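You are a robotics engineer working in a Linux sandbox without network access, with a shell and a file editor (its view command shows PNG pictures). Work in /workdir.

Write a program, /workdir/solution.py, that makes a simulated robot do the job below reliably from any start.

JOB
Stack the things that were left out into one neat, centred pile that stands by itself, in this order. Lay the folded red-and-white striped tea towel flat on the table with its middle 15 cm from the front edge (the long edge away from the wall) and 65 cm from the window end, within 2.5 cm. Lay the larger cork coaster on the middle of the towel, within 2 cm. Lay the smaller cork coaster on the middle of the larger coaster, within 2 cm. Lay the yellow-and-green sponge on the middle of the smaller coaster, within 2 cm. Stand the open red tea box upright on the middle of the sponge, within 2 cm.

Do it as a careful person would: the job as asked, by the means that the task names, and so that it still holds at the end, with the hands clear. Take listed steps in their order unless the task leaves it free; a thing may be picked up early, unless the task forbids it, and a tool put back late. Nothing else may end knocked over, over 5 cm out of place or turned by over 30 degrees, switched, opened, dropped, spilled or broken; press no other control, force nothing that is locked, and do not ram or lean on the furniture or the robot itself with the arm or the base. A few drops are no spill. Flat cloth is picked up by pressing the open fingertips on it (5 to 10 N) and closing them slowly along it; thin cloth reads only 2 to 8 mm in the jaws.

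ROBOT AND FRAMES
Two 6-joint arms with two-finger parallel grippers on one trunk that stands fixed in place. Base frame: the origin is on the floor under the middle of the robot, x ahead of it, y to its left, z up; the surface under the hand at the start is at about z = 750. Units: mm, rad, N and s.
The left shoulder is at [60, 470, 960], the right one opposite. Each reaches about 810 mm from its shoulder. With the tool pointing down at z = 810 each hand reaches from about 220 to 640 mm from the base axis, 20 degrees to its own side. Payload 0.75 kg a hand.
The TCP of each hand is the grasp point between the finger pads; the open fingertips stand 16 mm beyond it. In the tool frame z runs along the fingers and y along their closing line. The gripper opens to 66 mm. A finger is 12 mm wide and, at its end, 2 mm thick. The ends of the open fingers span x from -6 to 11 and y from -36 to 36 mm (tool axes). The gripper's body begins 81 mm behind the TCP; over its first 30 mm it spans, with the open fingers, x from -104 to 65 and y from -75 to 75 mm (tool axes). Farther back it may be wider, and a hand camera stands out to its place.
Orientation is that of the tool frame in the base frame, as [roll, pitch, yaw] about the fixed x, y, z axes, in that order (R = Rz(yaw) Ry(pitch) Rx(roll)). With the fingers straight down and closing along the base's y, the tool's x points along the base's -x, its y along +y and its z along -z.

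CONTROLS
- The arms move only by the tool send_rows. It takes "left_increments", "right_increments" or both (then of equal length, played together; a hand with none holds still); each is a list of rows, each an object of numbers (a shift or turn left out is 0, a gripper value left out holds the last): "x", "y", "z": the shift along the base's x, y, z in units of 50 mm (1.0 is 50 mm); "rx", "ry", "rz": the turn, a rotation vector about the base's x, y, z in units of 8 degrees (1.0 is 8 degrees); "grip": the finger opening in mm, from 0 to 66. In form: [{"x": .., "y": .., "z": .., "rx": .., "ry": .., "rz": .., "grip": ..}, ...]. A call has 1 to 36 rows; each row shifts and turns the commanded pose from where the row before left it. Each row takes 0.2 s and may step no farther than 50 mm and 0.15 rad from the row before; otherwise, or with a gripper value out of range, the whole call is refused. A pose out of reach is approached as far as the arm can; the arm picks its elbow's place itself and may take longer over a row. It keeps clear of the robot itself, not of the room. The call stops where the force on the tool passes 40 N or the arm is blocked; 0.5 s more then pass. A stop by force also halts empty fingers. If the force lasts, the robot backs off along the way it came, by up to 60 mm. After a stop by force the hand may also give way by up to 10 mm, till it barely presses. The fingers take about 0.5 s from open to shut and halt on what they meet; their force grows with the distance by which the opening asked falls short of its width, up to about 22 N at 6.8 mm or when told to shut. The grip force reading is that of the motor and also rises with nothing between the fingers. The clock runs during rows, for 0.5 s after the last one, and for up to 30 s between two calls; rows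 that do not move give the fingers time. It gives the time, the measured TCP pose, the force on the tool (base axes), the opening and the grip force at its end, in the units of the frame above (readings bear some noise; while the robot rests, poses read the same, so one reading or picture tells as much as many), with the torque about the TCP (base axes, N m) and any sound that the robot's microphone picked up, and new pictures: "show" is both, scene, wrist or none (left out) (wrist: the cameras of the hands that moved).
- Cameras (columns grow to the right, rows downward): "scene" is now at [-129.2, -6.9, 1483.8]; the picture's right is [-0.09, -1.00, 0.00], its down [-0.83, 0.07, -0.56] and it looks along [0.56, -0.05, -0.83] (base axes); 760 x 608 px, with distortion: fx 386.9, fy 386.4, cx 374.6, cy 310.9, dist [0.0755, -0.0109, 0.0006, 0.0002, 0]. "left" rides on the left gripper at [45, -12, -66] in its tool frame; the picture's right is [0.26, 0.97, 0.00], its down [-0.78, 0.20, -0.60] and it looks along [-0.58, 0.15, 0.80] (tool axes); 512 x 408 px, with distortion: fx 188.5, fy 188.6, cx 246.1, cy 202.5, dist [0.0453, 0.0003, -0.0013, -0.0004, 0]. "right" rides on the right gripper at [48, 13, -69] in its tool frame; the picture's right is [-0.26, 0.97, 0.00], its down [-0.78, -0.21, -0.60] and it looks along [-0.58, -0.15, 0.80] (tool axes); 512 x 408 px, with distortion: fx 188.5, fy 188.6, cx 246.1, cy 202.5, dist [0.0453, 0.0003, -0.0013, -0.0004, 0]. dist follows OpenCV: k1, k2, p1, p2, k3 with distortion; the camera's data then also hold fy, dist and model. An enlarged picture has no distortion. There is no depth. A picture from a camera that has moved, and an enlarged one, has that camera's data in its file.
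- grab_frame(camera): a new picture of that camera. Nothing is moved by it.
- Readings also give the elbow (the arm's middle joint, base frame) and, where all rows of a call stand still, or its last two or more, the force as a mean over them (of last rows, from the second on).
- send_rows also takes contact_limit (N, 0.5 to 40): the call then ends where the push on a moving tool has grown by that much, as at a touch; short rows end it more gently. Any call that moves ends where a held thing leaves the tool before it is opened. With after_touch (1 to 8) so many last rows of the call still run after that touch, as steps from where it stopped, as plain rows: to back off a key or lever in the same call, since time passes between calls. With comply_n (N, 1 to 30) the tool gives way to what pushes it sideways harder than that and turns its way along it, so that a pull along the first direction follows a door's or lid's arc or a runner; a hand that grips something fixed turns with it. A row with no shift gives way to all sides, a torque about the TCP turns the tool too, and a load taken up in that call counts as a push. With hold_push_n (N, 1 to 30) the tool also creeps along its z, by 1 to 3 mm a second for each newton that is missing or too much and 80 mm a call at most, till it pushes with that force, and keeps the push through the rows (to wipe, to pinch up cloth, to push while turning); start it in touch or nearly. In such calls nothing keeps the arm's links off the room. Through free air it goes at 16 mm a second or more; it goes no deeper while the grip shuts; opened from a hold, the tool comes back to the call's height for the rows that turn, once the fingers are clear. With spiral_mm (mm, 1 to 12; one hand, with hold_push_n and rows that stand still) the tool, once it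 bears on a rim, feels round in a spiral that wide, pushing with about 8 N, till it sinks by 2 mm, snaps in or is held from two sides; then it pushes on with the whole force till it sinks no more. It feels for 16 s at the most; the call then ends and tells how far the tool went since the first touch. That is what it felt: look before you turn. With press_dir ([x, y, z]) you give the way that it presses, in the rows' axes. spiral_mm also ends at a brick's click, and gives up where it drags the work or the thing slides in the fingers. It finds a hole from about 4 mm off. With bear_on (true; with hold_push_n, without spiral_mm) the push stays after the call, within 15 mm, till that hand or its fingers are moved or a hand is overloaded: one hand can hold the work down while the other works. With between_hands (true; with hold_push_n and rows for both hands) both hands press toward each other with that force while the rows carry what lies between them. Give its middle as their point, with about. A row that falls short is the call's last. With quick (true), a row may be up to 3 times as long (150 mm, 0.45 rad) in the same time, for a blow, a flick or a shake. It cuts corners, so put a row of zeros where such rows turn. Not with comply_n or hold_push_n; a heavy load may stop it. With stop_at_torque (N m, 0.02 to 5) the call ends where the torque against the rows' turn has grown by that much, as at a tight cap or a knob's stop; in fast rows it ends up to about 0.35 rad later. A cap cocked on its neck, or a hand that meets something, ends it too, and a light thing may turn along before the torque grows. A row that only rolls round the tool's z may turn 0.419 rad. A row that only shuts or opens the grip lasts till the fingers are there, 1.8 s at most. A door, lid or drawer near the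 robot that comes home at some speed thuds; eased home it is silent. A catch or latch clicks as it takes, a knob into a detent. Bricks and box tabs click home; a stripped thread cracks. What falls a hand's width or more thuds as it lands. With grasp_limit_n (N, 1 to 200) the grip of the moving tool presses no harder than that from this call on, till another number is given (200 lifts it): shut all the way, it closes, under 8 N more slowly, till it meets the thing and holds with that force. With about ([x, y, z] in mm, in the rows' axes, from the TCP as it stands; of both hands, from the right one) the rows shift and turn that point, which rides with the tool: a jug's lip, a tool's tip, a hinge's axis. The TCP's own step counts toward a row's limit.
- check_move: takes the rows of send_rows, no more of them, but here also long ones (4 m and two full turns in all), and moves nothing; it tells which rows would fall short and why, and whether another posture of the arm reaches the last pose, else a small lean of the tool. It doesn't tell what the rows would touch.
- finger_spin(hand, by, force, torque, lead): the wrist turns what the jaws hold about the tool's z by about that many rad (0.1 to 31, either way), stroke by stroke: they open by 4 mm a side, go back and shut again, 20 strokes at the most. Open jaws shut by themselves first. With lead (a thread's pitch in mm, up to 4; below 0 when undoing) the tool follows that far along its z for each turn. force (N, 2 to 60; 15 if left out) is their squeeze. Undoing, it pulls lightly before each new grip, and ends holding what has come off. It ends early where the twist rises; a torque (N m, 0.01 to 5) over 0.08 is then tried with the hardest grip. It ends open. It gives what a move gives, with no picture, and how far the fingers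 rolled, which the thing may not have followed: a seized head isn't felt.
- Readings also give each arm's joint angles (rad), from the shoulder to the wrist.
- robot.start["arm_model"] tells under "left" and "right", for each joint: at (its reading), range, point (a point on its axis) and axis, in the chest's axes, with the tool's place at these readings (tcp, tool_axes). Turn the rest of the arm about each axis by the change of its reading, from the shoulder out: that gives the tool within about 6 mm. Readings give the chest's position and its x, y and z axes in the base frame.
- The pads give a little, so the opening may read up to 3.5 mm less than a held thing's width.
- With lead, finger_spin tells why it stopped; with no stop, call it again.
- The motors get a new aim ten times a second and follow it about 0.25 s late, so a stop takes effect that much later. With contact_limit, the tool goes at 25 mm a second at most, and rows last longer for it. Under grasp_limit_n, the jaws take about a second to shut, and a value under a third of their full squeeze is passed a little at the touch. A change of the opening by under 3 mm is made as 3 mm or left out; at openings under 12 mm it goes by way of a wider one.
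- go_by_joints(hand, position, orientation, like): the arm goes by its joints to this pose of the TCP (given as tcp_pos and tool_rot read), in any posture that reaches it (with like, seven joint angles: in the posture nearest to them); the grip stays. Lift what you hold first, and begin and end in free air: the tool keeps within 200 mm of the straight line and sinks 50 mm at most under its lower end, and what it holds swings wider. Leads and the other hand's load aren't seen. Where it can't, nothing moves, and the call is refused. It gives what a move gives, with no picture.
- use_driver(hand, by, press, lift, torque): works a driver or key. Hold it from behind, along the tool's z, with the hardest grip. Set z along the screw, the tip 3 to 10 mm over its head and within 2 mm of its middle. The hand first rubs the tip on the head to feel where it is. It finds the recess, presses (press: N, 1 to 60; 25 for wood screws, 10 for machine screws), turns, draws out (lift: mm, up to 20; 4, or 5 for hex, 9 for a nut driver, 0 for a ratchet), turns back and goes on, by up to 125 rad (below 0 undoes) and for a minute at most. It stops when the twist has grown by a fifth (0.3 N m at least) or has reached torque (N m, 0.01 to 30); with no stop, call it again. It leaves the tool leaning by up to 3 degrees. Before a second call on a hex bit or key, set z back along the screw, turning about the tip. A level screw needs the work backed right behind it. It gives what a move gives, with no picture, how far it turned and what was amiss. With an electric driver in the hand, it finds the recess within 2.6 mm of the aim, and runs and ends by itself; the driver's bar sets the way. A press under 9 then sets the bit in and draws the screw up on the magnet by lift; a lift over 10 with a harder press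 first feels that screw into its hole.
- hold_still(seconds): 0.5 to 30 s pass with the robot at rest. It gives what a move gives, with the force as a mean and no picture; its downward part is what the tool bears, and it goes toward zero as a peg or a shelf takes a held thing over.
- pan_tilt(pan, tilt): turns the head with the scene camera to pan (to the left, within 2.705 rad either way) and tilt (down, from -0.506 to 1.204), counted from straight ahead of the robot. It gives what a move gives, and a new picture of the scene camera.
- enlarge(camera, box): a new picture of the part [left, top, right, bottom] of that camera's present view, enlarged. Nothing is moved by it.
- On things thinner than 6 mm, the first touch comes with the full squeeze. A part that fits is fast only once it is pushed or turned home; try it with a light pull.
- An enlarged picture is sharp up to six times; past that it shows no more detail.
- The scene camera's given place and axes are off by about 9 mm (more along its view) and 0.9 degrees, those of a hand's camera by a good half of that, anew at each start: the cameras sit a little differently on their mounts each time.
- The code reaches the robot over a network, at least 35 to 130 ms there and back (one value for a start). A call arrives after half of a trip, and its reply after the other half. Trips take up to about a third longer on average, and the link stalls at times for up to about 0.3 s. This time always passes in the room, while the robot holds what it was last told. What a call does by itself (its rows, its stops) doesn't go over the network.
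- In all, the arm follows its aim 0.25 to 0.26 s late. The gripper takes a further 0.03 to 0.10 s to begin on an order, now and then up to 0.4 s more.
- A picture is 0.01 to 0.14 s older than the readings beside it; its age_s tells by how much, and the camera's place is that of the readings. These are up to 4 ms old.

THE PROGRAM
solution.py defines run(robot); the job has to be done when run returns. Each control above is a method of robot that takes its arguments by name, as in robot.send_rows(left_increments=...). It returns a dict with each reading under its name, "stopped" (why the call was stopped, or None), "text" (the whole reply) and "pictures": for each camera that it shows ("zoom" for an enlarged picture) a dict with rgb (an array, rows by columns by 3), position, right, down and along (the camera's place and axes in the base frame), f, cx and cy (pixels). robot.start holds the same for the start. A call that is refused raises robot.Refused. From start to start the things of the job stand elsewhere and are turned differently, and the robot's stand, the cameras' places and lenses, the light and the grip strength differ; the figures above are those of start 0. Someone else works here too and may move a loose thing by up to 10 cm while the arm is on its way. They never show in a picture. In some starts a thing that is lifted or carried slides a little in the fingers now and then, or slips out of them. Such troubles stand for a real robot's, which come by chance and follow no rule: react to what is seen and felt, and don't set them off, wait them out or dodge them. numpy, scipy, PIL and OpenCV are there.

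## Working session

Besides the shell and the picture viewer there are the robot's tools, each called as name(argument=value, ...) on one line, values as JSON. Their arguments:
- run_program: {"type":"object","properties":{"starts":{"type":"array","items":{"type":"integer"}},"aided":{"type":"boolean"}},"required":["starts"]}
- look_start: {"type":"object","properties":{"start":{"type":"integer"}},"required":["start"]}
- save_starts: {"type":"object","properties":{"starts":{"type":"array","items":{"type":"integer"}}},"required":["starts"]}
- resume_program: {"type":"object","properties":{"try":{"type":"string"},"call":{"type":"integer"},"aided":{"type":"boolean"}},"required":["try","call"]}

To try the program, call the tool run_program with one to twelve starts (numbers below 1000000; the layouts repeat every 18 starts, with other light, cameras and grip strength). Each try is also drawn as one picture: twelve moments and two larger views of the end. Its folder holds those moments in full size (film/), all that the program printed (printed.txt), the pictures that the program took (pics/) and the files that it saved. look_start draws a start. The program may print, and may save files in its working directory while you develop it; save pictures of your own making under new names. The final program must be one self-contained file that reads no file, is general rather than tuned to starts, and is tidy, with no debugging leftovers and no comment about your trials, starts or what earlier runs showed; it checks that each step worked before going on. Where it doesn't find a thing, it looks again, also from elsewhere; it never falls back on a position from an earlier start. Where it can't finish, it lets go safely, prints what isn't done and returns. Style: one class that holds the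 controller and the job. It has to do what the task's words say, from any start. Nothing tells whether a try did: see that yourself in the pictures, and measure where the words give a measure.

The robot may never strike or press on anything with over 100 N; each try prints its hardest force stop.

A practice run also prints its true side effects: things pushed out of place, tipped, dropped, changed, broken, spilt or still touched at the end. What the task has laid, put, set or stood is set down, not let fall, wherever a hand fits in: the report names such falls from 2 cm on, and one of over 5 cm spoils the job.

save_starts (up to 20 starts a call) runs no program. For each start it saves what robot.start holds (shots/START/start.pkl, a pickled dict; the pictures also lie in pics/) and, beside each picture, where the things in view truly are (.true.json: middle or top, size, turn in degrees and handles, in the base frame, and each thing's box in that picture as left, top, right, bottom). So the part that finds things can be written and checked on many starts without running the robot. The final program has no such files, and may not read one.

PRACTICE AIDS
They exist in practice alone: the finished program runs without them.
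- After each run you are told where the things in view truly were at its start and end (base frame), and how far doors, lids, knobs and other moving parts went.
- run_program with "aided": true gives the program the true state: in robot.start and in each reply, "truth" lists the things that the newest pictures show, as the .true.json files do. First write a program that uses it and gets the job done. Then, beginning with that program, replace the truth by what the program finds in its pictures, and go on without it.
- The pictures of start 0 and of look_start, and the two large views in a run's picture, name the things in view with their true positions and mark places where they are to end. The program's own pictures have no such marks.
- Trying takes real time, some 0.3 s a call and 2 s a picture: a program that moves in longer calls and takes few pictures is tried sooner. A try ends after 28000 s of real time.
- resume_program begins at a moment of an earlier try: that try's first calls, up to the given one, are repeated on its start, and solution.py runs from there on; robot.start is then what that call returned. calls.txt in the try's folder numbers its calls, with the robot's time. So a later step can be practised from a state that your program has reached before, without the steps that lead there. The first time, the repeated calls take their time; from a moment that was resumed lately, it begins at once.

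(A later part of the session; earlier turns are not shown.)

```bash
cd /workdir; for s in 0 15 13; do echo "#### $s"; sed -n '/opening in row/,$p' runs/058_start$s/log.txt | grep -E "^== (opening|lay_|clasp|make|slide|pinch)|^!!|measure coaster.*<.*TRUE|both l" | grep -v "yaw -90.0 tilt 0" | sed -E 's/ v[0-9]+ measure coaster exp.*TRUE/ T/; s/ sup.*//; s/\] \[.*//' | uniq | cut -c1-90 | head -24 | tr '\n' ';'; echo; done
```

```text
#### 0
== opening in row 9 of 13;!! move RuntimeError('the left hand has lost its hold'); T [380.0, 34.0, 770.0] yaw -77.0 tilt 0;== lay_coaster <[363.5 32. 769.7] yaw -2 tilt 0.1;== lay_flat_coaster <[363.5 32. 769.7] yaw -2 tilt 0.1; T [380.0, 34.0, 770.0] yaw -77.0 tilt 0;== clasp_coaster <[364.1 32.1 768.8] yaw -5 tilt 0.4; #74 both l [396.1 79.3 764.8; #75 both l [395.7 77.8 764.6; #76 both l [396.3 78. 764.4; #77 both l [397.3 78.6 764.4; #78 both l [390.9 71. 786.9; T [386.0, 33.0, 770.0] yaw -75.0 tilt 0; #80 both l [371.2 90.8 783.5; #82 both l [371. 91.5 769. ; #83 both l [382.3 109.4 770. ; T [387.0, 34.0, 770.0] yaw -75.0 tilt 0;== lay_coaster <[370. 31.6 769.7] yaw -2 tilt 0.1;== lay_flat_coaster <[370. 31.6 769.7] yaw -2 tilt 0.1; T [387.0, 34.0, 770.0] yaw -75.0 tilt 0;== clasp_coaster <[371.2 31.8 767.9] yaw -3 tilt 0.5; #113 both l [403.1 80.8 763.5; #114 both l [403. 78.8 763.6; #115 both l [402.7 77.8 763.5;
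#### 15
== opening in row 9 of 13;!! move RuntimeError('the left hand has lost its hold'); T [467.0, 33.0, 770.0] yaw -84.0 tilt 0;== lay_coaster <[465.1 33.3 769.8] yaw 2 tilt 0.1;== lay_flat_coaster <[465.1 33.3 769.8] yaw 2 tilt 0.1; T [467.0, 33.0, 770.0] yaw -84.0 tilt 0;== clasp_coaster <[466.7 33.5 767.8] yaw 2 tilt 0.3; #69 both l [468.8 86.9 761.5; #70 both l [469. 86.4 761.7; #71 both l [469.2 85.6 761.3; #72 both l [469.3 85.5 761.4; #73 both l [467.9 84.8 779.2; T [469.0, 34.0, 786.0] yaw -80.0 tilt 2; #75 both l [448.7 97.9 783.7; T [449.0, 47.0, 788.0] yaw -81.0 tilt 1; #77 both l [448.3 101.8 772.2; #78 both l [447.2 119.2 774.5; T [448.0, 50.0, 770.0] yaw -80.0 tilt 0;== lay_coaster <[650.6 70.7 850.4] yaw -11 tilt 0.0;== pinch_coaster left <[650.6 70.7 850.4] yaw -11 tilt 0.0;== opening in row 11 of 13;!! move RuntimeError('the left hand has lost its hold'); T [421.0, 131.0, 767.0] yaw -101.0 tilt 18;== lay_coaster <[421.6 131.6 765. ] yaw 166 tilt 17.7;
#### 13
== opening in row 11 of 13;!! move RuntimeError('the left hand has lost its hold'); T [393.0, 60.0, 770.0] yaw -79.0 tilt 0;== lay_coaster <[402.2 53.3 769.9] yaw -0 tilt 0.0;== lay_flat_coaster <[402.2 53.3 769.9] yaw -0 tilt 0.0; T [393.0, 60.0, 770.0] yaw -79.0 tilt 0;== clasp_coaster <[403.2 53.4 768.6] yaw -0 tilt 0.5; #70 both l [407.3 105.8 763.3; #71 both l [407.9 104.7 763.2; #72 both l [408. 104.7 763. ; #73 both l [408.1 104.6 762.8; #74 both l [407.8 105.2 782.2; T [398.0, 61.0, 785.0] yaw -81.0 tilt 2; #76 both l [410.4 93.5 783.4; T [400.0, 49.0, 786.0] yaw -81.0 tilt 2; #78 both l [408.1 94. 774.2; #79 both l [404.8 111.2 776.1; T [396.0, 51.0, 770.0] yaw -81.0 tilt 0;== lay_coaster <[611.1 62.7 851.7] yaw -3 tilt 0.0;== pinch_coaster left <[611.1 62.7 851.7] yaw -3 tilt 0.0;== opening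 in row 9 of 13;!! move RuntimeError('the left hand has lost its hold'); T [482.0, 73.0, 768.0] yaw -49.0 tilt 18;== lay_coaster <[492.9 66.2 765.9] yaw 1 tilt 17.3;
```

```bash
cd /workdir; sed -n '/opening in row/,$p' runs/058_start3/log.txt | grep -E "^== (opening|lay_[fl]|clasp|make|slide|pinch|point)|^!!|measure coaster.*<.*TRUE| STOP" | grep -v "yaw -90.0 tilt 0" | sed -E 's/ v[0-9]+ measure coaster exp.*TRUE/ T/; s/ sup [0-9.]+ sh [0-9.]+//' | uniq | cut -c1-165 | tail -32; echo; tail -22 runs/058_start3/log.txt | cut -c1-130; grep -n -A6 -m1 '!!' runs/058_start13/log.txt | cut -c1-60
```

```text
== point_at left <[386.7 90.5 776.7] yaw 177 tilt 10.5> [386.7 151.5 765.3]
== point_at right <[386.7 90.5 776.7] yaw 177 tilt 10.5> [386.7 29.5 788. ]
 T [387.0, 100.0, 790.0] yaw -71.0 tilt 1
 T [396.0, 44.0, 787.0] yaw -69.0 tilt 3
 T [397.0, 38.0, 770.0] yaw -124.0 tilt 0
== lay_flat_coaster <[403.2 31.2 775.9] yaw -2 tilt 0.0>
 T [402.0, 39.0, 776.0] yaw -73.0 tilt 0
== clasp_coaster <[396.2 30.5 778.9] yaw 13 tilt 8.8> l out [0. 1.] z [0. -53. -84.8] w 12 r out [0. -1.] z [0. 20.8 -97.8] w 12
== point_at left <[396.2 30.5 778.9] yaw 13 tilt 8.8> [396.1 92.5 780. ]
== point_at right <[396.2 30.5 778.9] yaw 13 tilt 8.8> [396.3 -31.5 777.7]
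!! clasp_coaster RuntimeError('the coaster is not between the hands')
 T [408.0, 51.0, 776.0] yaw -76.0 tilt 0
== lay_flat_coaster <[403.7 43.5 782. ] yaw 8 tilt 1.6>
 T [408.0, 51.0, 776.0] yaw -76.0 tilt 0
== clasp_coaster <[403.9 43.4 781.9] yaw 18 tilt 1.5> l out [0. 1.] z [0. -37.5 -92.7] w 12 r out [0. -1.] z [0. 37.5 -92.7] w 12
== point_at left <[403.9 43.4 781.9] yaw 18 tilt 1.5> [403.9 105.4 780.5]
== point_at right <[403.9 43.4 781.9] yaw 18 tilt 1.5> [403.9 -18.6 783.3]
 T [413.0, 46.0, 784.0] yaw -73.0 tilt 6
!! lay_flat_coaster RuntimeError('the coaster has not come along')
 T [412.0, 50.0, 776.0] yaw -73.0 tilt 0
== lay_flat_coaster <[394.3 39. 793. ] yaw 1 tilt 10.8>
 T [404.0, 47.0, 770.0] yaw -120.0 tilt 0
== clasp_coaster <[394.1 39.1 793.3] yaw 0 tilt 10.8> l out [0. 1.] z [0. -37.5 -92.7] w 12 r out [0. -1.] z [0. 37.5 -92.7] w 12
== point_at left <[394.1 39.1 793.3] yaw 0 tilt 10.8> [393.6 100.7 799.9]
== point_at right <[394.1 39.1 793.3] yaw 0 tilt 10.8> [394.6 -22.5 786.6]
 STOP short ['right hand out of reach, approached as far as the arm can: row 4 (row 4: the arm would meet the other arm; short by 11.0 mm and 0.0 rad)']
!! hand_look RuntimeError('the coaster is not where it was')
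 STOP stopped in row 6 (left hand): the force on the tool passed its limit at 40 | 
!! move RuntimeError('an arm was stopped (stopped in row 6 (left hand): the force on the tool passed its limit at 40 N (the readings are from after the stop) (hand o
 STOP short ['left hand out of reach, approached as far as the arm can: row 1 (row 1: the arm would meet the other arm; short by 6.0 mm and 0.017 rad)']
 STOP stopped (left hand): the force on the tool passed its limit at 40 N (the re | 
!! swing_to RuntimeError('the left arm was stopped (stopped (left hand): the force on the tool passed its limit at 40 N (the readings are from after the stop); the c

 #252 move l [394.2 100.1 841.3] [0.7 -0.7 1.4] F [-15. 21. -1.] op 0.0 16.2 [54 48 52 -5 79 56]
 v97 look coaster off [4. -63.8 -40.9] skew [-26.8 9.5 -0.6] sup 0.60 sh 0.44 mount 0.67 [-0.1 -0.4 9.9]
 #254 move l [393.6 99.1 818.4] [-0. -1.6 2.5] F [2. -3. 8.] op 0.0 16.2 [55 49 65 -11 65 59]
 #255 move l [393.8 99. 818.5] [0.2 -1.7 2.6] F [1. -1. 9.] op 0.0 15.6 [55 49 65 -12 65 59]
 #256 move l [393.6 99.1 818.1] [0. -1.6 2.2] F [2. -4. 10.] op 0.0 16.5 [55 49 65 -11 65 58]
 #257 move l [393.7 99.6 817.8] [0.1 -1.1 1.9] F [2. -6. 12.] op 0.0 16.5 [55 49 65 -11 65 59]
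== point_at right <[394.1 39.1 793.3] yaw 0 tilt 10.8 sup 0.92 sh 0.57> [394.6 -22.5 786.6]
 #258 swing_to r [394.2 -23.4 956. ] [-0.4 -0.9 -0.6] F [-13. -14. -3.] op 0.0 15.4 [47 29 72 18 62 41]
 STOP short ['right hand out of reach, approached as far as the arm can: row 4 (row 4: the arm would meet the other arm; short by 
 #259 move r [403.3 -29.9 934.2] [8.6 -7.3 22.6] F [5. -6. 17.] op 64.1 0.1 [46 30 75 19 58 38]
!! hand_look RuntimeError('the coaster is not where it was')
== let_go
 #261 move l [396.4 124.8 852.8] [-2.1 2.6 -4.6] F [12. -18. -6.] op 0.0 16.6 [53 43 70 -11 67 58]
 STOP stopped in row 6 (left hand): the force on the tool passed its limit at 40 | 
!! move RuntimeError('an arm was stopped (stopped in row 6 (left hand): the force on the tool passed its limit at 40 N (the readin
== let_go
 STOP short ['left hand out of reach, approached as far as the arm can: row 1 (row 1: the arm would meet the other arm; short by 6
 #263 move l [392.2 141.5 885.2] [-4.2 -11.6 -44.5] F [6. -7. 2.] op 0.0 0.0 [53 43 63 -11 80 55]
 #264 move l [386.5 152.6 909.8] [-5.8 11.2 -40.2] F [-1. 1. -23.] op 0.0 0.0 [53 43 59 -11 89 53]
 STOP stopped (left hand): the force on the tool passed its limit at 40 N (the re | 
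!! swing_to RuntimeError('the left arm was stopped (stopped (left hand): the force on the tool passed its limit at 40 N (the readi
t 360.2
40:!! move RuntimeError('the left hand has lost its hold')
41-== let_go
42- #45 move l [357.4 102.2 925.6] [0.5 -0.6 15.3] F [8. -10
43- #46 swing_to l [320.4 430.4 1056.1] [0.4 0.4 1.1] F [1. 
44- v19 measure tea towel exp [408.3 43.3 758.5] <[408.2 43.
45- v20 measure coaster exp [408.3 43.3 770. ] <[402.2 53.3 
46-== lay_coaster <[402.2 53.3 769.9] yaw -0 tilt 0.0 sup 0.
```

```bash
cd /workdir/dev; wc -l final.py; sed -n 1,330p final.py
```

```text
1207 final.py
"""Stacks the tea towel, the two coasters, the sponge and the tea box into one centred pile.

Things are found by their colours and located by fitting their outlines. The scene camera
measures the table, whatever is carried and the pile; the left hand's camera guides the
close grasps. Lengths are in mm.
"""
from contextlib import suppress
from itertools import product
from types import SimpleNamespace as Record

import cv2
import numpy as np
from scipy.spatial.transform import Rotation

DEG = np.pi / 180
AHEAD, LEFT, UP = np.eye(3)


# ---------------------------------------------------------------- geometry

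def turn(vector):
    return Rotation.from_rotvec(vector).as_matrix()


def turn_of(rot):
    return Rotation.from_matrix(rot).as_rotvec()


def unit(vector):
    return vector / np.linalg.norm(vector)


def onto(a, b):
    """The smallest turn that takes the unit vector a to b."""
    axis = np.cross(a, b)
    return turn(axis * np.arctan2(np.linalg.norm(axis), a @ b) / (np.linalg.norm(axis) + 1e-12))


def heading(angle):
    return np.array([np.cos(angle), np.sin(angle), 0.])


def bearing(vector):
    return np.arctan2(vector[1], vector[0])


def wrap(angle, period):
    return (angle + period / 2) % period - period / 2


def apart(a, b):
    return np.linalg.norm((a - b)[:2])


def at_height(point, z):
    return np.array([point[0], point[1], z])


def lengthwise(thing):
    """The way along a thing's length that points to the left."""
    return heading(wrap(bearing(thing.rot[:, 0]) - 90 * DEG, 180 * DEG) + 90 * DEG)


def tool(azimuth, pitch, roll=0.):
    """Tool orientation with the fingers along the azimuth and pitched below the horizontal."""
    return turn(UP * azimuth) @ turn(LEFT * pitch) @ turn(AHEAD * roll) @ TOOL_AXES


def slab(length, width, corner, *heights):
    """Points of a rectangle with round corners, at each of the heights."""
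    count = 48 if 2 * corner >= width else 16
    ring = heading(0)[:2] @ turn(np.outer(np.arange(.5, count) * 2 * np.pi / count, UP))[:, :2, :2]
    ring = ring * corner + np.sign(ring) * [length / 2 - corner, width / 2 - corner]
    return np.vstack([np.c_[ring, np.full(count, z)] for z in heights])


def grid(centre, span, step):
    axes = [c + np.arange(-(s // step), s // step + 1) * step for c, s in zip(centre, span)]
    return np.stack(np.meshgrid(*axes), -1).reshape(-1, 3)


# ---------------------------------------------------------------- the robot

SIDE = {'left': -1, 'right': 1}
SHOULDER = {'left': np.array([60., 470., 960.]), 'right': np.array([60., -470., 960.])}
UPPER_ARM, UPPER_BEND, FOREARM, HAND = 305.85, .19595, 300., 199.7
TOOL_AXES = np.array([[0., 0., 1.], [0., 1., 0.], [-1., 0., 0.]])
DOWN = tool(0, 90 * DEG)
TIP = np.array([2.5, 0., 16.])
OPEN = 66.
STAND_SHADOW = 238.
POST = 50.
HEAD_PAN, HEAD_TILT = -.1, .85
HAND_PARTS = [slab(60, 150, 5, -81, -111), slab(70, 80, 5, -111, -210),
              slab(74, 50, 5, -81, -140) - 67 * AHEAD, slab(30, 50, 5, -55, -100) + 50 * AHEAD]


def fingers(opening, length):
    """The last part of both fingers as wedges, in the tool frame."""
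    end = np.array([[-2.5, .2, 16], [7.5, .2, 16], [-1.5, 2.2, 16], [7.5, 2.2, 16]])
    flare = np.array([[-12.8, 3.3, -36], [7.2, 3.3, -36], [-8.8, 15.4, -36], [7.2, 15.4, -36]]) / 36
    wedge = np.vstack([end, end + flare * length]) + LEFT * opening / 2
    return [wedge, wedge * [1, -1, 1]]


def rim_tool(hand, azimuth, pitch):
    """Tool orientation with one finger above the other and the hand's camera on the robot's side."""
    return tool(azimuth, pitch, SIDE[hand] * 90 * DEG)


def chain(hand, q):
    """Elbow, wrist and tool orientation at the joint angles q."""
    side = SIDE[hand]
    swivel = turn(UP * side * q[0])
    elbow = SHOULDER[hand] + swivel @ turn(LEFT * (q[1] + UPPER_BEND))[:, 2] * UPPER_ARM
    forearm = swivel @ turn(LEFT * (q[1] + q[2] - np.pi / 2))
    rot = forearm @ Rotation.from_euler('XYX', [side * q[3], q[4], side * q[5]]).as_matrix() @ TOOL_AXES
    return elbow, elbow + forearm[:, 0] * FOREARM, rot


def pose_at(hand, q):
    _, wrist, rot = chain(hand, q)
    return wrist + HAND * rot[:, 2], rot


def stretch(hand, tcp, rot):
    """How far the wrist is from the shoulder, as a share of the arm's length."""
    return np.linalg.norm(tcp - HAND * rot[:, 2] - SHOULDER[hand]) / (UPPER_ARM + FOREARM)


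def room_for(hand, tips, rot, posts):
    """The room that the shut hand has at these places, up to what is enough: within its reach and
    beside upright posts, each given by the middle of its top."""
    corners = np.vstack(fingers(0, 90) + HAND_PARTS)[::2]
    offsets = (np.vstack([corners, corners * .7 + TIP * .3]) - TIP) @ rot.T
    points = np.vstack([tip + offsets for tip in tips])
    gaps = [np.maximum(np.linalg.norm((points - post)[:, :2], axis=1) - POST, points[:, 2] - post[2]).min()
            for post in posts]
    return min(12, *gaps, *(600 * (.98 - stretch(hand, tip - rot @ TIP, rot)) for tip in tips))


def rows_for(shift, spin, step):
    """Equal rows that make up a shift and a turn."""
    count = int(max(np.linalg.norm(shift) / step, np.linalg.norm(spin) / .145)) + 1
    values = (np.r_[shift / 50, spin / (8 * DEG)] / count).tolist()
    return [dict(zip(('x', 'y', 'z', 'rx', 'ry', 'rz'), values)) for _ in range(count)]


def joints_for(hand, tcp, rot, forearm_roll=0.):
    """Joint angles for a pose, in the wrist posture nearest to the given roll of the forearm."""
    side, wrist = SIDE[hand], tcp - HAND * rot[:, 2] - SHOULDER[hand]
    span = np.clip(stretch(hand, tcp, rot), .1, .9999) * (UPPER_ARM + FOREARM)
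    rise, swivel = np.arcsin(unit(wrist)[2]), bearing(wrist)
    lean = np.pi / 2 - rise - UPPER_BEND - np.arccos(
        (UPPER_ARM**2 + span**2 - FOREARM**2) / (2 * UPPER_ARM * span))
    dip = np.arccos((FOREARM**2 + span**2 - UPPER_ARM**2) / (2 * FOREARM * span)) - rise
    rest = (turn(UP * swivel) @ turn(LEFT * dip)).T @ rot @ TOOL_AXES.T
    postures = [np.array([side * swivel, lean, dip - lean + np.pi / 2,
                          side * np.arctan2(k * rest[1, 0], -k * rest[2, 0]),
                          k * np.arccos(np.clip(rest[0, 0], -1, 1)),
                          side * np.arctan2(k * rest[0, 1], k * rest[0, 2])]) for k in (1, -1)]
    return min(postures, key=lambda q: abs(q[3] - forearm_roll))


def friction_lags(hand, q):
    """How far each joint trails its command, going up (first row) and going down."""
    elbow, wrist, rot = chain(hand, q)
    masses = [(1., (SHOULDER[hand] + elbow) / 2), (.9, (elbow + wrist) / 2), (.9, wrist + 80 * rot[:, 2])]
    load = 9.81e-3 * sum(m * (p - SHOULDER[hand]) for m, p in masses) @ heading(SIDE[hand] * q[0])
    return DEG * np.array([[.15, .53 - .093 * load, .15, .2, .13, .2],
                           [-.18, -.72 - .237 * load, -.9, -.2, -.38, -.2]])


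# ---------------------------------------------------------------- the things

TABLE = 750.
RAISED = TABLE + 65
STEEP = 30 * DEG
FROM_FRONT, FROM_WINDOW = 150., 650.
CENTRED = 12.
TRIES = 12

# shape: convex body about the middle; half: half the height; period: turn that leaves it alike;
# bridge: widest gap in its colour; slack: how far its real outline strays from the shape;
# plain: share of its outline that shows when nothing hides it; play: how far it may sag and tilt in the hand.
TOWEL = Record(name='tea towel', colour='red', half=8.5, period=90 * DEG, bridge=18, slack=3., plain=.5,
               shape=slab(156, 156, 6, -8, 3))
COASTER = Record(name='coaster', colour='cork', half=3., period=0., bridge=3, slack=1., plain=.72,
                 play=(8, 6, 6), shape=slab(100, 100, 50, -2, 2))
SPONGE = Record(name='sponge', colour='sponge', half=16., period=180 * DEG, bridge=3, slack=1.2, plain=.65,
                play=(7, 6, 6), shape=np.vstack([slab(95, 64.5, 8, -14, 14), slab(93, 62.5, 8, -16, 16)]))
BOX = Record(name='tea box', colour='carton', half=39., period=180 * DEG, bridge=9, slack=2.5, plain=.6,
             play=(4, 2, .7), shape=np.vstack([slab(136, 65, 3, -37), slab(134, 67, 3, 12), slab(125, 50, 3, 42)]))
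ORDER = [TOWEL, COASTER, COASTER, SPONGE, BOX]


def lying_turns(kind):
    return [turn(UP * angle) for angle in np.arange(0, kind.period + 1e-3, 15 * DEG)]


def leaning_turns():
    return [np.eye(3)] + [turn(tilt * DEG * heading(way * DEG)) for tilt in (45, 80) for way in range(-180, 1, 30)]


def tilt_of(thing):
    return np.arccos(np.clip(thing.rot[2, 2], -1, 1))


def body(kind, seen):
    return seen.at + kind.shape @ seen.rot.T


def depth(kind, rot):
    """How far a thing's lowest point lies under its middle."""
    return -(kind.shape @ rot[2]).min()


def variant(kind, **changes):
    return Record(**{**vars(kind), **changes})


# ---------------------------------------------------------------- pictures

def make_view(picture):
    """A picture with its camera, white-balanced and sorted into the things' colours."""
    rgb = cv2.GaussianBlur(picture['rgb'].astype(np.float32), (0, 0), 1.) + 4
    glare = np.clip((rgb[..., 0] - 200) / 40, 0, 1)
    some = rgb[::4, ::4].reshape(-1, 3)
    plain = some[(some.max(1) < 1.35 * some.min(1)) & (some.sum(1) >= np.percentile(some.sum(1), 40))]
    rgb /= np.median(plain, 0) if len(plain) else some.mean()
    warm, gold = np.log(rgb[..., 0] / rgb[..., 1]), np.log(rgb[..., 1] / rgb[..., 2])
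    hue, vivid, light = np.arctan2(gold, warm) / DEG, np.hypot(warm, gold), rgb.mean(2)

    def band(low, high, least, most=9.):
        return (hue > low) & (hue < high) & (vivid > least) & (vivid < most)

    red = band(-15, 22, .25)
    colours = dict(red=red, cork=band(42, 68 + 26 * glare, .22 - .08 * glare, .8), finger=(light < .6) & (vivid < .25),
                   sponge=band(72 + 8 * glare, 165, .27) & ~band(60, 80, .85),
                   carton=red | band(30, 100, .1, .3) & (light < .8))
    return Record(position=np.array(picture['position'], float),
                  axes=np.column_stack([picture[k] for k in ('right', 'down', 'along')]),
                  focal=np.array([picture['f'], picture.get('fy', picture['f'])]),
                  centre=np.array([picture['cx'], picture['cy']]),
                  dist=np.array(picture.get('dist', np.zeros(5)), float),
                  raw=picture['rgb'], rgb=rgb, colours=colours, blind=np.zeros_like(light))


def flatten(view, points):
    local = (points - view.position) @ view.axes
    return local[..., :2] / np.maximum(local[..., 2:], 5)


def project(view, points):
    x, y = np.moveaxis(np.clip(flatten(view, points), -2.5, 2.5), -1, 0)
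    k1, k2, p1, p2, _ = view.dist
    r = x * x + y * y
    k = 1 + k1 * r + k2 * r * r
    return view.centre + view.focal * np.stack([x * k + 2 * p1 * x * y + p2 * (r + 2 * x * x),
                                                y * k + 2 * p2 * x * y + p1 * (r + 2 * y * y)], -1)


def rays(view, pixels):
    flat = ((pixels - view.centre) / view.focal).reshape(-1, 1, 2)
    flat = cv2.undistortPoints(flat, np.eye(3), view.dist)[:, 0]
    return np.c_[flat, np.ones(len(flat))] @ view.axes.T


def scale_at(view, point):
    """Pixels per mm."""
    return view.focal[0] / max((point - view.position) @ view.axes[:, 2], 40)


def sample(image, pixels, outside=0):
    return cv2.remap(image, pixels.astype(np.float32), None, cv2.INTER_LINEAR, borderValue=outside)


def outline(view, points, gap=2.):
    """Evenly spread spots on a convex body's silhouette, their pixels and outward normals."""
    ring = points[cv2.convexHull(flatten(view, points).astype(np.float32), returnPoints=False)[:, 0]]
    ring = np.vstack([ring, ring[:1]])
    way = np.r_[0, np.cumsum(np.linalg.norm(np.diff(ring, axis=0), axis=1))]
    marks = np.arange(gap / 2, way[-1] - .1, gap)
    spots, ahead = (np.column_stack([np.interp(marks + d, way, c) for c in ring.T]) for d in (0, .05))
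    pixels = project(view, spots)
    along = project(view, ahead) - pixels
    return spots, pixels, along[:, ::-1] * [1, -1] / (np.linalg.norm(along, axis=1, keepdims=True) + 1e-9)


def blank_out(view, points, margin):
    """Marks what lies behind a convex body, and a margin of pixels round it, as not seen."""
    polygon = [np.int32(outline(view, points)[1])]
    cv2.fillPoly(view.blind, polygon, 1)
    cv2.polylines(view.blind, polygon, True, 1, int(2 * margin) + 1)


def trace(view, mask, pixels, normals, reach):
    """How far along each normal the mask ends, whether it does, and whether the spot is seen."""
    steps = np.arange(-reach - 4, reach + 5)
    lines = pixels[:, None] + steps[:, None] * normals[:, None]
    inside, blind = (np.lib.stride_tricks.sliding_window_view(a, 9, axis=1)
                     for a in (sample(mask, lines), sample(view.blind, lines, 1)))
    fall, clear = inside @ np.sign(np.arange(4, -5, -1)) / 4, blind.max(-1) < .5
    rgb = sample(view.rgb, lines)
    contrast = np.linalg.norm(rgb[:, 5:-3] - rgb[:, 3:-5], axis=-1)
    score = clear * (fall > .45) * fall * contrast
    best = np.argmax(score * np.exp(-.7 * (steps[4:-4] / reach)**2), 1)
    peak = (np.abs(np.arange(2 * reach + 1) - best[:, None]) <= 1) * contrast**3
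    return peak @ steps[4:-4] / (peak.sum(1) + 1e-12), score.max(1) > .02, clear[:, reach]


def fit(view, mask, parts, at, rot, spread, twist, slack, gap=2.):
    """Shifts and turns convex parts until their silhouettes lie on the mask's edges.

    spread (mm) and twist (degrees) tell how well the given pose is known about each axis.
    The result's share is how much of the outline was matched, its support how much of what
    could be seen.
    """
    prior = np.r_[spread * np.ones(3), twist * np.ones(3) * DEG]**-2
    first_at, first_rot = at, rot
    scale = scale_at(view, at)
    allowed = max(2., slack * scale)
    for reach in np.maximum(scale * np.array([12, 12, 8, 8, 5, 5, 3, 3, 2, 2]), 2 * allowed).astype(int):
        outlines = [outline(view, at + part @ rot.T, gap) for part in parts]
        spots, pixels, normals = map(np.vstack, zip(*outlines))
        offset, found, seen = trace(view, mask, pixels, normals, reach)
        if found.sum() < 10:
            return Record(at=at, rot=rot, support=0., share=0.)
        spots, pixels, normals, offset = spots[found], pixels[found], normals[found], offset[found]
        slope = np.column_stack([((project(view, spots + .1 * axis) - pixels) * normals).sum(1) / .1
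```

```bash
cd /workdir/dev; sed -n 330,760p final.py
```

```text
        slope = np.column_stack([((project(view, spots + .1 * axis) - pixels) * normals).sum(1) / .1
                                 for axis in np.eye(3)])
        slope = np.c_[slope, np.cross(spots - at, slope)]
        pull, step = prior * np.r_[first_at - at, turn_of(first_rot @ rot.T)], np.zeros(6)
        for width in np.maximum(reach / np.array([1, 2, 3, 3]), allowed):
            weighted = slope.T * gap / 2 / allowed**2 / (1 + ((offset - slope @ step) / width)**2)**2
            step = np.linalg.solve(weighted @ slope + np.diag(prior), weighted @ offset + pull)
        at, rot = at + step[:3], turn(step[3:]) @ rot
    matched = np.sum(np.abs(offset - slope @ step) < allowed)
    return Record(at=at, rot=rot, support=matched / np.sum(seen | found), share=matched / len(seen))


def locate(view, kind, places, rots, spread, twist, count=1):
    """Fits of a thing, best first, begun from those of the poses that its colour fills best."""
    middle = places.mean(0)
    size = int(kind.bridge * scale_at(view, middle)) | 1
    mask = cv2.morphologyEx(view.colours[kind.colour].astype(np.float32), cv2.MORPH_CLOSE, np.ones((size, size)))
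    hopeful = np.where(view.blind > 0, .4, mask).astype(np.float32)
    scores = []
    for rot in rots:
        rim = outline(view, middle + kind.shape @ rot.T, 12.)[0] - middle
        core, inner, outer = (sample(hopeful, project(view, places[:, None] + k * rim), .4).mean(1)
                              for k in (.5, .85, 1.15))
        scores.append(core / 2 + inner - outer)
    best, scores, fits = np.argmax(scores, 0), np.max(scores, 0), []
    while len(fits) < count and scores.max() > .35:
        i = scores.argmax()
        fits.append(fit(view, mask, [kind.shape], places[i], rots[best[i]], spread, twist, kind.slack))
        scores[np.linalg.norm(places - places[i], axis=1) < 70] = 0
    return sorted(fits, key=lambda found: -found.share)


def level(view):
    """The turn of the camera that makes the room's straight edges run along the base's axes."""
    ends = cv2.createLineSegmentDetector().detect(cv2.cvtColor(view.raw, cv2.COLOR_RGB2GRAY))[0].reshape(-1, 4)
    length = np.linalg.norm(ends[:, :2] - ends[:, 2:], axis=1)
    ends, length = ends[length > 25], length[length > 25]
    planes = np.cross(rays(view, ends[:, :2]), rays(view, ends[:, 2:]))
    planes /= np.linalg.norm(planes, axis=1, keepdims=True)
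    fix = np.zeros(3)
    for width in DEG * np.array([1.5, 1.5, 1, 1, .6, .6, .4, .4]):
        normals = planes @ turn(fix).T
        axes = np.eye(3)[np.abs(normals).argmin(1)]
        miss, slope = (normals * axes).sum(1), np.cross(normals, axes)
        weighted = slope.T * (np.minimum(length, 150) / 30)**2 / (1 + (miss / width)**2)**2
        fix = fix - np.linalg.solve(weighted @ slope + np.eye(3), weighted @ miss + fix)
    return turn(fix)


def table_edge(view, origin, outward, far, half_length, faint=.2):
    """The first long straight edge where the light top ends: a point on it and its normal.

    The top's own edge may be only faint times as strong as that of the table's side just beyond it.
    """
    steps, along = np.arange(0, far, 1.5), np.linspace(-half_length, half_length, 61)
    slants = [turn(UP * angle) @ outward for angle in np.arange(-7, 7.1, .5) * DEG]
    wide = int(np.ceil(1.2 / scale_at(view, origin)))
    shade, drops = np.ascontiguousarray(view.rgb[..., 2]), []
    for normal in slants:
        pixels = project(view, origin + steps[:, None] * normal + along[:, None, None] * np.cross(UP, normal))
        values = np.ma.masked_array(sample(shade, pixels), sample(view.blind, pixels, 1) > 0)
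        drop = values[:, :-2 * wide] - values[:, 2 * wide:]
        drops.append(np.ma.median(drop, 0).filled(0) * (drop.count(0) > 15))
    drops = np.array(drops)
    strong = np.flatnonzero(drops.max(0) > .18)
    if not len(strong):
        raise RuntimeError("the table's edge is not to be seen")
    first = max(strong[0] - 14, 0)
    drops = drops[:, first:strong[0] + 30]
    slant = drops.max(1).argmax()
    profile = np.r_[drops[slant], 0]
    step = np.argmax((profile[:-1] > faint * profile.max()) & (profile[:-1] > profile[1:]))
    return Record(at=origin + steps[first + step + wide] * slants[slant], normal=slants[slant])


# ---------------------------------------------------------------- controller and job

class PileJob:
    """Drives the two soft arms and builds the pile.

    All places are kept as the scene camera sees them. Hand poses are those of the middle between
    the fingertips; offset and skew tell how a hand's readings differ from that, as last seen.
    A coaster is underway from when it leaves its stand until it is set down; falling doesn't count.
    """

    def __init__(self, robot):
        self.robot = robot
        self.state = dict(robot.start)
        self.aim = {hand: self.tcp(hand) for hand in SIDE}
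        self.wish = dict(self.aim)
        self.trim = {hand: np.zeros((2, 6)) for hand in SIDE}
        self.skew = {hand: np.eye(3) for hand in SIDE}
        self.offset = {hand: np.zeros(3) for hand in SIDE}
        self.mount = {hand: Record(at=np.zeros(3), rot=np.eye(3), share=0.) for hand in SIDE}
        self.head_turn, self.head_shift = np.eye(3), np.zeros(3)
        self.scene = self.goal = self.holder = self.right_aim = None
        self.pile, self.stands, self.trail, self.hidden = [], [], [], []
        self.underway = False

    # ------------------------------------------------------------ moving

    def call(self, control, **arguments):
        try:
            reply = getattr(self.robot, control)(**arguments)
        except self.robot.Refused as refusal:
            raise RuntimeError('%s was refused (%s)' % (control, refusal)) from refusal
        self.state.update(reply)
        return reply

    def tcp(self, hand):
        return (np.array(self.state[hand + '_tcp_pos'], float),
                Rotation.from_euler('xyz', self.state[hand + '_tool_rot']).as_matrix())

    def joints(self, hand):
        return np.delete(self.state[hand + '_joint angles'], 2)

    def opening(self, hand):
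        return self.state[hand + '_opening']

    def squeeze(self, hand):
        return self.state[hand + '_grasp_force']

    def pose(self, hand):
        tcp, rot = self.tcp(hand)
        rot = self.skew[hand] @ rot
        return tcp + rot @ TIP - self.offset[hand], rot

    def as_read(self, hand, tip, rot):
        return tip - rot @ TIP + self.offset[hand], self.skew[hand].T @ rot

    def target(self, hand, tip, rot):
        """The readings that the hand is to show at a pose."""
        tcp, rot = self.as_read(hand, tip, rot)
        if stretch(hand, tcp, rot) > .998:
            raise RuntimeError('a pose is out of reach')
        return tcp, rot

    def in_reach(self, hand, tip, rot):
        """The place, drawn toward the shoulder as far as the arm needs."""
        while stretch(hand, *self.as_read(hand, tip, rot)) > .975:
            tip = tip + 5 * unit(SHOULDER[hand] - tip)
        return tip

    def holds(self, hand):
        return self.opening(hand) > 1.5 and self.squeeze(hand) > .6

    def check_hold(self, hand):
        if self.holder == hand and not self.holds(hand):
            raise RuntimeError('the %s hand has lost its hold' % hand)

    def play(self, rows, **options):
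        """Plays each hand's rows; False where they ended early because the hold on a thing changed.

        After a stop, or a row that fell short, the command keeps its lead on the hand.
        """
        count = max(map(len, rows.values()))
        for i in range(0, count, 36):
            part = {hand + '_increments': (own + [{}] * count)[i:min(i + 36, count)] for hand, own in rows.items()}
            reply = self.call('send_rows', **part, **options)
            for hand in rows:
                if reply['stopped'] or hand + ' hand out of reach' in reply['text']:
                    (tcp, rot), (wish, wish_rot), (aim, aim_rot) = self.tcp(hand), self.wish[hand], self.aim[hand]
                    self.wish[hand], self.aim[hand] = (tcp, rot), (tcp + aim - wish, aim_rot @ wish_rot.T @ rot)
            if reply['stopped'] and 'left the tool' not in reply['stopped']:
                raise RuntimeError('an arm was stopped (%s)' % reply['stopped'])
            if reply['stopped']:
                return False
        return True

    def plan(self, hand, start, end, count):
        """Rows for a straight move between two poses, with each joint's command set ahead by what it trails."""
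        shift, swing = end[0] - start[0], turn_of(end[1] @ start[1].T)
        q = mark = joints_for(hand, *start, self.joints(hand)[3])
        lag, way, commands = joints_for(hand, *self.aim[hand], q[3]) - q, np.zeros(6), [self.aim[hand]]
        for share in np.arange(1, count + 1) / count:
            ahead = joints_for(hand, start[0] + shift * share, turn(swing * share) @ start[1], q[3])
            moved = np.abs(ahead - mark) > .06 * DEG
            way, mark = np.where(moved, np.sign(ahead - mark), way), np.where(moved, ahead, mark)
            lag = np.select([way > 0, way < 0], list(friction_lags(hand, ahead) + self.trim[hand]), lag)
            if len(commands) == 1:
                commands.append(pose_at(hand, q + lag))
            q = ahead
            commands.append(pose_at(hand, q + lag))
        rows = []
        for (here, here_rot), (there, there_rot) in zip(commands, commands[1:]):
            rows += rows_for(there - here, turn_of(there_rot @ here_rot.T), 48.)
        self.wish[hand], self.aim[hand] = end, commands[-1]
        return Record(rows=rows + [{}], joints=q, way=way)

    def move(self, hand, tip, rot, step=20., count=None, grip=None, free=True):
        """A straight move. A free one, which touches nothing, also trims the model of the joints' lags."""
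        if self.holder == hand:
            self.trail.append(self.pose(hand))
        start, end = self.tcp(hand), self.target(hand, tip, rot)
        needed = max(np.linalg.norm(end[0] - start[0]) / step, np.linalg.norm(turn_of(end[1] @ start[1].T)) / .1)
        plan = self.plan(hand, start, end, count or int(needed) + 1)
        if grip is not None:
            for row, width in zip(plan.rows, np.linspace(self.opening(hand), grip, len(plan.rows))[1:]):
                row['grip'] = float(np.clip(width, 0, OPEN))
        if not self.play({hand: plan.rows}):
            self.check_hold(hand)
            return self.move(hand, tip, rot, step, count, grip, free)
        self.check_hold(hand)
        if free:
            miss = plan.joints - joints_for(hand, *self.tcp(hand), plan.joints[3])
            miss[[3, 5]] *= abs(np.sin(plan.joints[4]))
            self.trim[hand] = np.clip(self.trim[hand] + .8 * miss * [plan.way > 0, plan.way < 0], -.8 * DEG, .8 * DEG)

    def move_both(self, shifts, step):
        """Shifts where the two hands are told to be, in step, so that a push between them stays."""
        count = int(max(map(np.linalg.norm, shifts.values())) / step) + 1
        rows = {hand: self.plan(hand, self.wish[hand], (self.wish[hand][0] + shift, self.wish[hand][1]), count).rows
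                for hand, shift in shifts.items()}
        if not self.play(rows):
            raise RuntimeError('the hands have lost their hold')

    def settle(self, hand, tip, rot, within=1.5, step=15.):
        for _ in range(4):
            self.move(hand, tip, rot, step)
            if np.linalg.norm(self.pose(hand)[0] - tip) < within:
                break

    def swing_to(self, hand, tip, rot):
        """Goes by the joints through free air, with a held thing in short stages; this also sets the command anew."""
        here, forearm_roll = self.joints(hand), self.joints(hand)[3]
        if np.linalg.norm(turn_of(rot @ self.pose(hand)[1].T)) > 30 * DEG:
            self.skew[hand], self.offset[hand], forearm_roll = np.eye(3), np.zeros(3), 0.
        wish = self.target(hand, tip, rot)
        there = joints_for(hand, *wish, forearm_roll)
        there = there + np.where(there > here, *friction_lags(hand, there))
        stages = int(np.abs(there - here).max() / (12 * DEG)) + 1 if self.holder == hand else 1
        for q in np.linspace(here, there, stages + 1)[1:]:
            tcp, rot = pose_at(hand, q)
            reply = self.call('go_by_joints', hand=hand, position=tcp.tolist(), like=np.insert(q, 2, 0).tolist(),
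                              orientation=Rotation.from_matrix(rot).as_euler('xyz').tolist())
            self.wish[hand] = self.aim[hand] = self.tcp(hand)
            if reply['stopped']:
                raise RuntimeError('the %s arm was stopped (%s)' % (hand, reply['stopped']))
            self.check_hold(hand)
        self.wish[hand], self.aim[hand] = wish, (tcp, rot)

    def grip(self, hand, *widths, wait=3, **options):
        rows = [{'grip': float(width)} for width in widths] + [{}] * wait
        if not self.play({hand: rows}, **options):
            self.play({hand: rows[-wait - 1:]}, **options)

    def lift_off(self, hand):
        """Lifts a pressing hand, whose command has crept, and sets the command anew.

        The soft arm unloads along a line that slants away from the shoulder.
        """
        start = self.pose(hand)[0]
        slant = UP + .35 * heading(bearing(start - SHOULDER[hand]))
        self.play({hand: rows_for(35 * slant, np.zeros(3), 7.)})
        for _ in range(4):
            if self.pose(hand)[0][2] < start[2] + 40:
                self.play({hand: rows_for(35 * UP, np.zeros(3), 10.)})
        tip, rot = self.pose(hand)
        self.swing_to(hand, self.in_reach(hand, tip + 50 * UP, rot), rot)

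    def park(self, hand):
        """Takes the hand up and aside, out of the scene camera's way."""
        (tip, rot), place = self.pose(hand), np.array([320., -430. * SIDE[hand], 1055.])
        if tip[2] < 920:
            self.move(hand, self.in_reach(hand, at_height(tip, 950), rot), rot, step=25., free=False)
        if np.linalg.norm(tip - place) > 40:
            self.swing_to(hand, place, DOWN)

    # ------------------------------------------------------------ looking

    def scene_view(self, picture):
        view = make_view(picture)
        view.position, view.axes = view.position + self.head_shift, view.axes @ self.head_turn
        for hand in SIDE:
            tip, rot = self.pose(hand)
            for part in fingers(self.opening(hand), 90) + HAND_PARTS:
                blank_out(view, tip + (part - TIP) @ rot.T, 5 * scale_at(view, tip))
        for part in self.hidden:
            blank_out(view, part, 2)
        return view

    def survey(self, pan=HEAD_PAN):
        self.scene = self.scene_view(self.call('pan_tilt', pan=pan, tilt=HEAD_TILT)['pictures']['scene'])

    def close_up(self, point, radius=150.):
        height, width = self.scene.blind.shape
        half = max(radius * scale_at(self.scene, point), width / 12) * np.array([1, height / width])
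        middle = np.clip(project(self.scene, point), half, [width, height] - half)
        box = np.r_[middle - half, middle + half].astype(int).tolist()
        return self.scene_view(self.call('enlarge', camera='scene', box=box)['pictures']['zoom'])

    def hand_view(self, hand):
        """A picture of a hand's camera, whose place on the hand is found from the fingers in it."""
        view = make_view(self.call('grab_frame', camera=hand)['pictures'][hand])
        tcp, rot = self.tcp(hand)
        view.position, view.axes = rot.T @ (view.position - tcp), rot.T @ view.axes
        if self.opening(hand) > OPEN - 3:
            seen = Record(at=np.zeros(3))
            for _ in range(2):
                seen = fit(view, view.colours['finger'].astype(np.float32), fingers(self.opening(hand), 30),
                           seen.at, np.eye(3), 6., .3, .5, gap=1.)
            self.mount[hand] = max(seen, self.mount[hand], key=lambda found: found.share)
        mount = self.mount[hand]
        view.position, view.axes = mount.rot.T @ (view.position - mount.at), mount.rot.T @ view.axes
        for finger in fingers(self.opening(hand), 60):
            blank_out(view, finger, 3 if mount.share > .45 else 12)
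        tip, rot = self.pose(hand)
        view.position, view.axes = tip + rot @ (view.position - TIP), rot @ view.axes
        return view

    def hand_look(self, hand, kind, thing, span):
        """Finds a known thing with a hand's camera and learns from it where the hand really is."""
        view = self.hand_view(hand)
        places = grid(thing.at, [span, span, span / 2], span / 7)
        fits = locate(view, kind, places, [thing.rot], 15., [3 / kind.slack, 3 / kind.slack, 6.])
        if not fits or fits[0].support < .83 * kind.plain or fits[0].share < .3:
            raise RuntimeError('the %s is not where it was' % kind.name)
        seen, tip = fits[0], self.pose(hand)[0]
        fix = thing.rot @ seen.rot.T if kind.period else onto(seen.rot[:, 2], thing.rot[:, 2])
        self.skew[hand] = fix @ self.skew[hand]
        self.offset[hand] = self.offset[hand] + self.pose(hand)[0] - thing.at - fix @ (tip - seen.at)
        view.position, view.axes = thing.at + fix @ (view.position - seen.at), fix @ view.axes
        return view

    def measure(self, kind, at, rot=None, span=30., rise=.5, tilt=(.2, .2), least=None):
        """Where the scene camera sees a thing near a place, or None; rise and tilt are its freedom."""
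        view = self.close_up(at)
        for other, seen in self.pile:
            if other is not TOWEL and (kind is TOWEL or kind is other):
                blank_out(view, body(other, seen), 3)
        rots = lying_turns(kind) if rot is None else [turn(UP * angle * DEG) @ rot for angle in (0, -10, 10)]
        fits = locate(view, kind, grid(at, [span, span, 0], 4.), rots, [20., 20., rise], [*tilt, 10.])
        return fits[0] if fits and fits[0].share > (least or kind.plain) and fits[0].support > .5 else None

    def confirm(self, kind, seen, within):
        """Looks once more at a thing, as someone may have moved it."""
        again = self.measure(kind, seen.at, seen.rot, least=.25)
        if not again or apart(again.at, seen.at) > within:
            raise RuntimeError('the %s is not where it was' % kind.name)
        return again

    def hover(self, coaster):
        """How far a coaster, as it is seen, is from lying on something, leaning on a stand or standing on its rim."""
        points = body(COASTER, coaster)
        foot, crest = points[points[:, 2].argmin()], points[points[:, 2].argmax()]
        over_pile = min(apart(foot, self.top()), apart(coaster.at, self.top())) < 95
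        gap = max(TABLE - foot[2], foot[2] - (self.top()[2] if over_pile else TABLE), 0) * (foot[2] < RAISED)
        if tilt_of(coaster) > STEEP and abs(coaster.rot[2, 2]) > .08 and self.stands:
            gap += max(min(apart(crest, stand) for stand in self.stands) - POST, 0)
        return gap

    def measure_fallen(self, rough):
        """A coaster that may be tilted, or None. Its outline fits two poses, of which one hovers."""
        twin = turn(np.pi * unit(self.scene.position - rough.at)) @ rough.rot
        poses = [self.measure(COASTER, rough.at, rot, 12., 60., (15, 15), least=.45) for rot in (rough.rot, twin)]
        return min((seen for seen in poses if seen and self.hover(seen) < 15), key=self.hover, default=None)

    def search(self, kind, count, rise=.5):
        """Up to count things of a kind in the scene camera's view, other than on the pile."""
        height, rise = (TABLE + 80, 60.) if kind is COASTER else (TABLE + kind.half, rise)
        fallen = kind is COASTER and self.underway
        rots, tilt = (leaning_turns(), 15.) if fallen else (lying_turns(kind), .2)
        places = grid([480., 0., height], [330., 580., 0.], 10.)
        if self.pile and kind is not TOWEL:
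            places = places[np.linalg.norm(project(self.scene, places) - project(self.scene, self.top()), axis=1)
                            > 55 * scale_at(self.scene, self.top())]
        found = []
        for rough in locate(self.scene, kind, places, rots, [20., 20., rise], [tilt, tilt, 10.], count + 3):
            if len(found) < count and rough.share > .3:
                seen = self.measure_fallen(rough) if fallen else self.measure(kind, rough.at, rough.rot, 12., rise)
                if seen and all(apart(seen.at, other.at) > 20 for other in found):
                    found.append(seen)
        return found

    def find(self, kind):
        """The next thing of a kind for the pile, looked for also with the head turned to both sides.

        The coasters look alike in size, so the one nearer to the window is taken as the larger;
        one that has left its stand comes first.
        """
        count = max(sum(other is kind for other in ORDER[len(self.pile):]), 1)
        for aside in (0, 0, .4, -.4):
            self.survey(HEAD_PAN + aside)
            found = self.search(kind, count)
            if len(found) == count:
                break
            self.underway |= kind is COASTER
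        if aside:
            self.survey()
        if len(found) < count:
            raise RuntimeError('the %s is not to be seen' % kind.name)
        self.stands = self.stands or [seen.at for seen in found if kind is COASTER]
        return min(found, key=lambda seen: (seen.at[2] > RAISED, seen.at[1]))

    def top(self):
        """The middle of the pile's top, or the towel's place while there is no pile."""
        if not self.pile:
            return self.goal
        kind, seen = self.pile[-1]
        return seen.at + UP * kind.half

    def on_pile(self, kind):
        """The thing, if it lies on top of the pile.

        One coaster on the other hardly shows, so it counts as lying there only if it is nowhere else.
        """
        at = self.top() + kind.half * UP
        if not self.pile or self.pile[-1][0] is not kind:
            return self.measure(kind, at, span=60.)
        self.survey()
        one, both = variant(kind), variant(kind, shape=slab(100, 100, 50, -8, 2), slack=3.5)
        if self.search(kind, 1) or self.underway and self.measure(one, self.pile[-1][1].at, least=.85):
            return None
        return self.measure(kind, at, span=60., least=.2) or self.measure(both, at, least=.5)

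    def calibrate(self):
        """Places the hands' cameras while the fingers stand out against the light table, levels the
        scene camera by the room's edges and takes its height from the sponge's size."""
        for hand in SIDE:
            self.hand_view(hand)
            self.park(hand)
            self.hand_view(hand)
        self.survey()
        self.head_turn = self.scene.axes.T @ level(self.scene) @ self.scene.axes
        self.survey()
        for sponge in self.search(SPONGE, 1, 12.):
            self.head_shift = UP * (TABLE + SPONGE.half - sponge.at[2])

    # ------------------------------------------------------------ towel

    def find_goal(self, towel):
```

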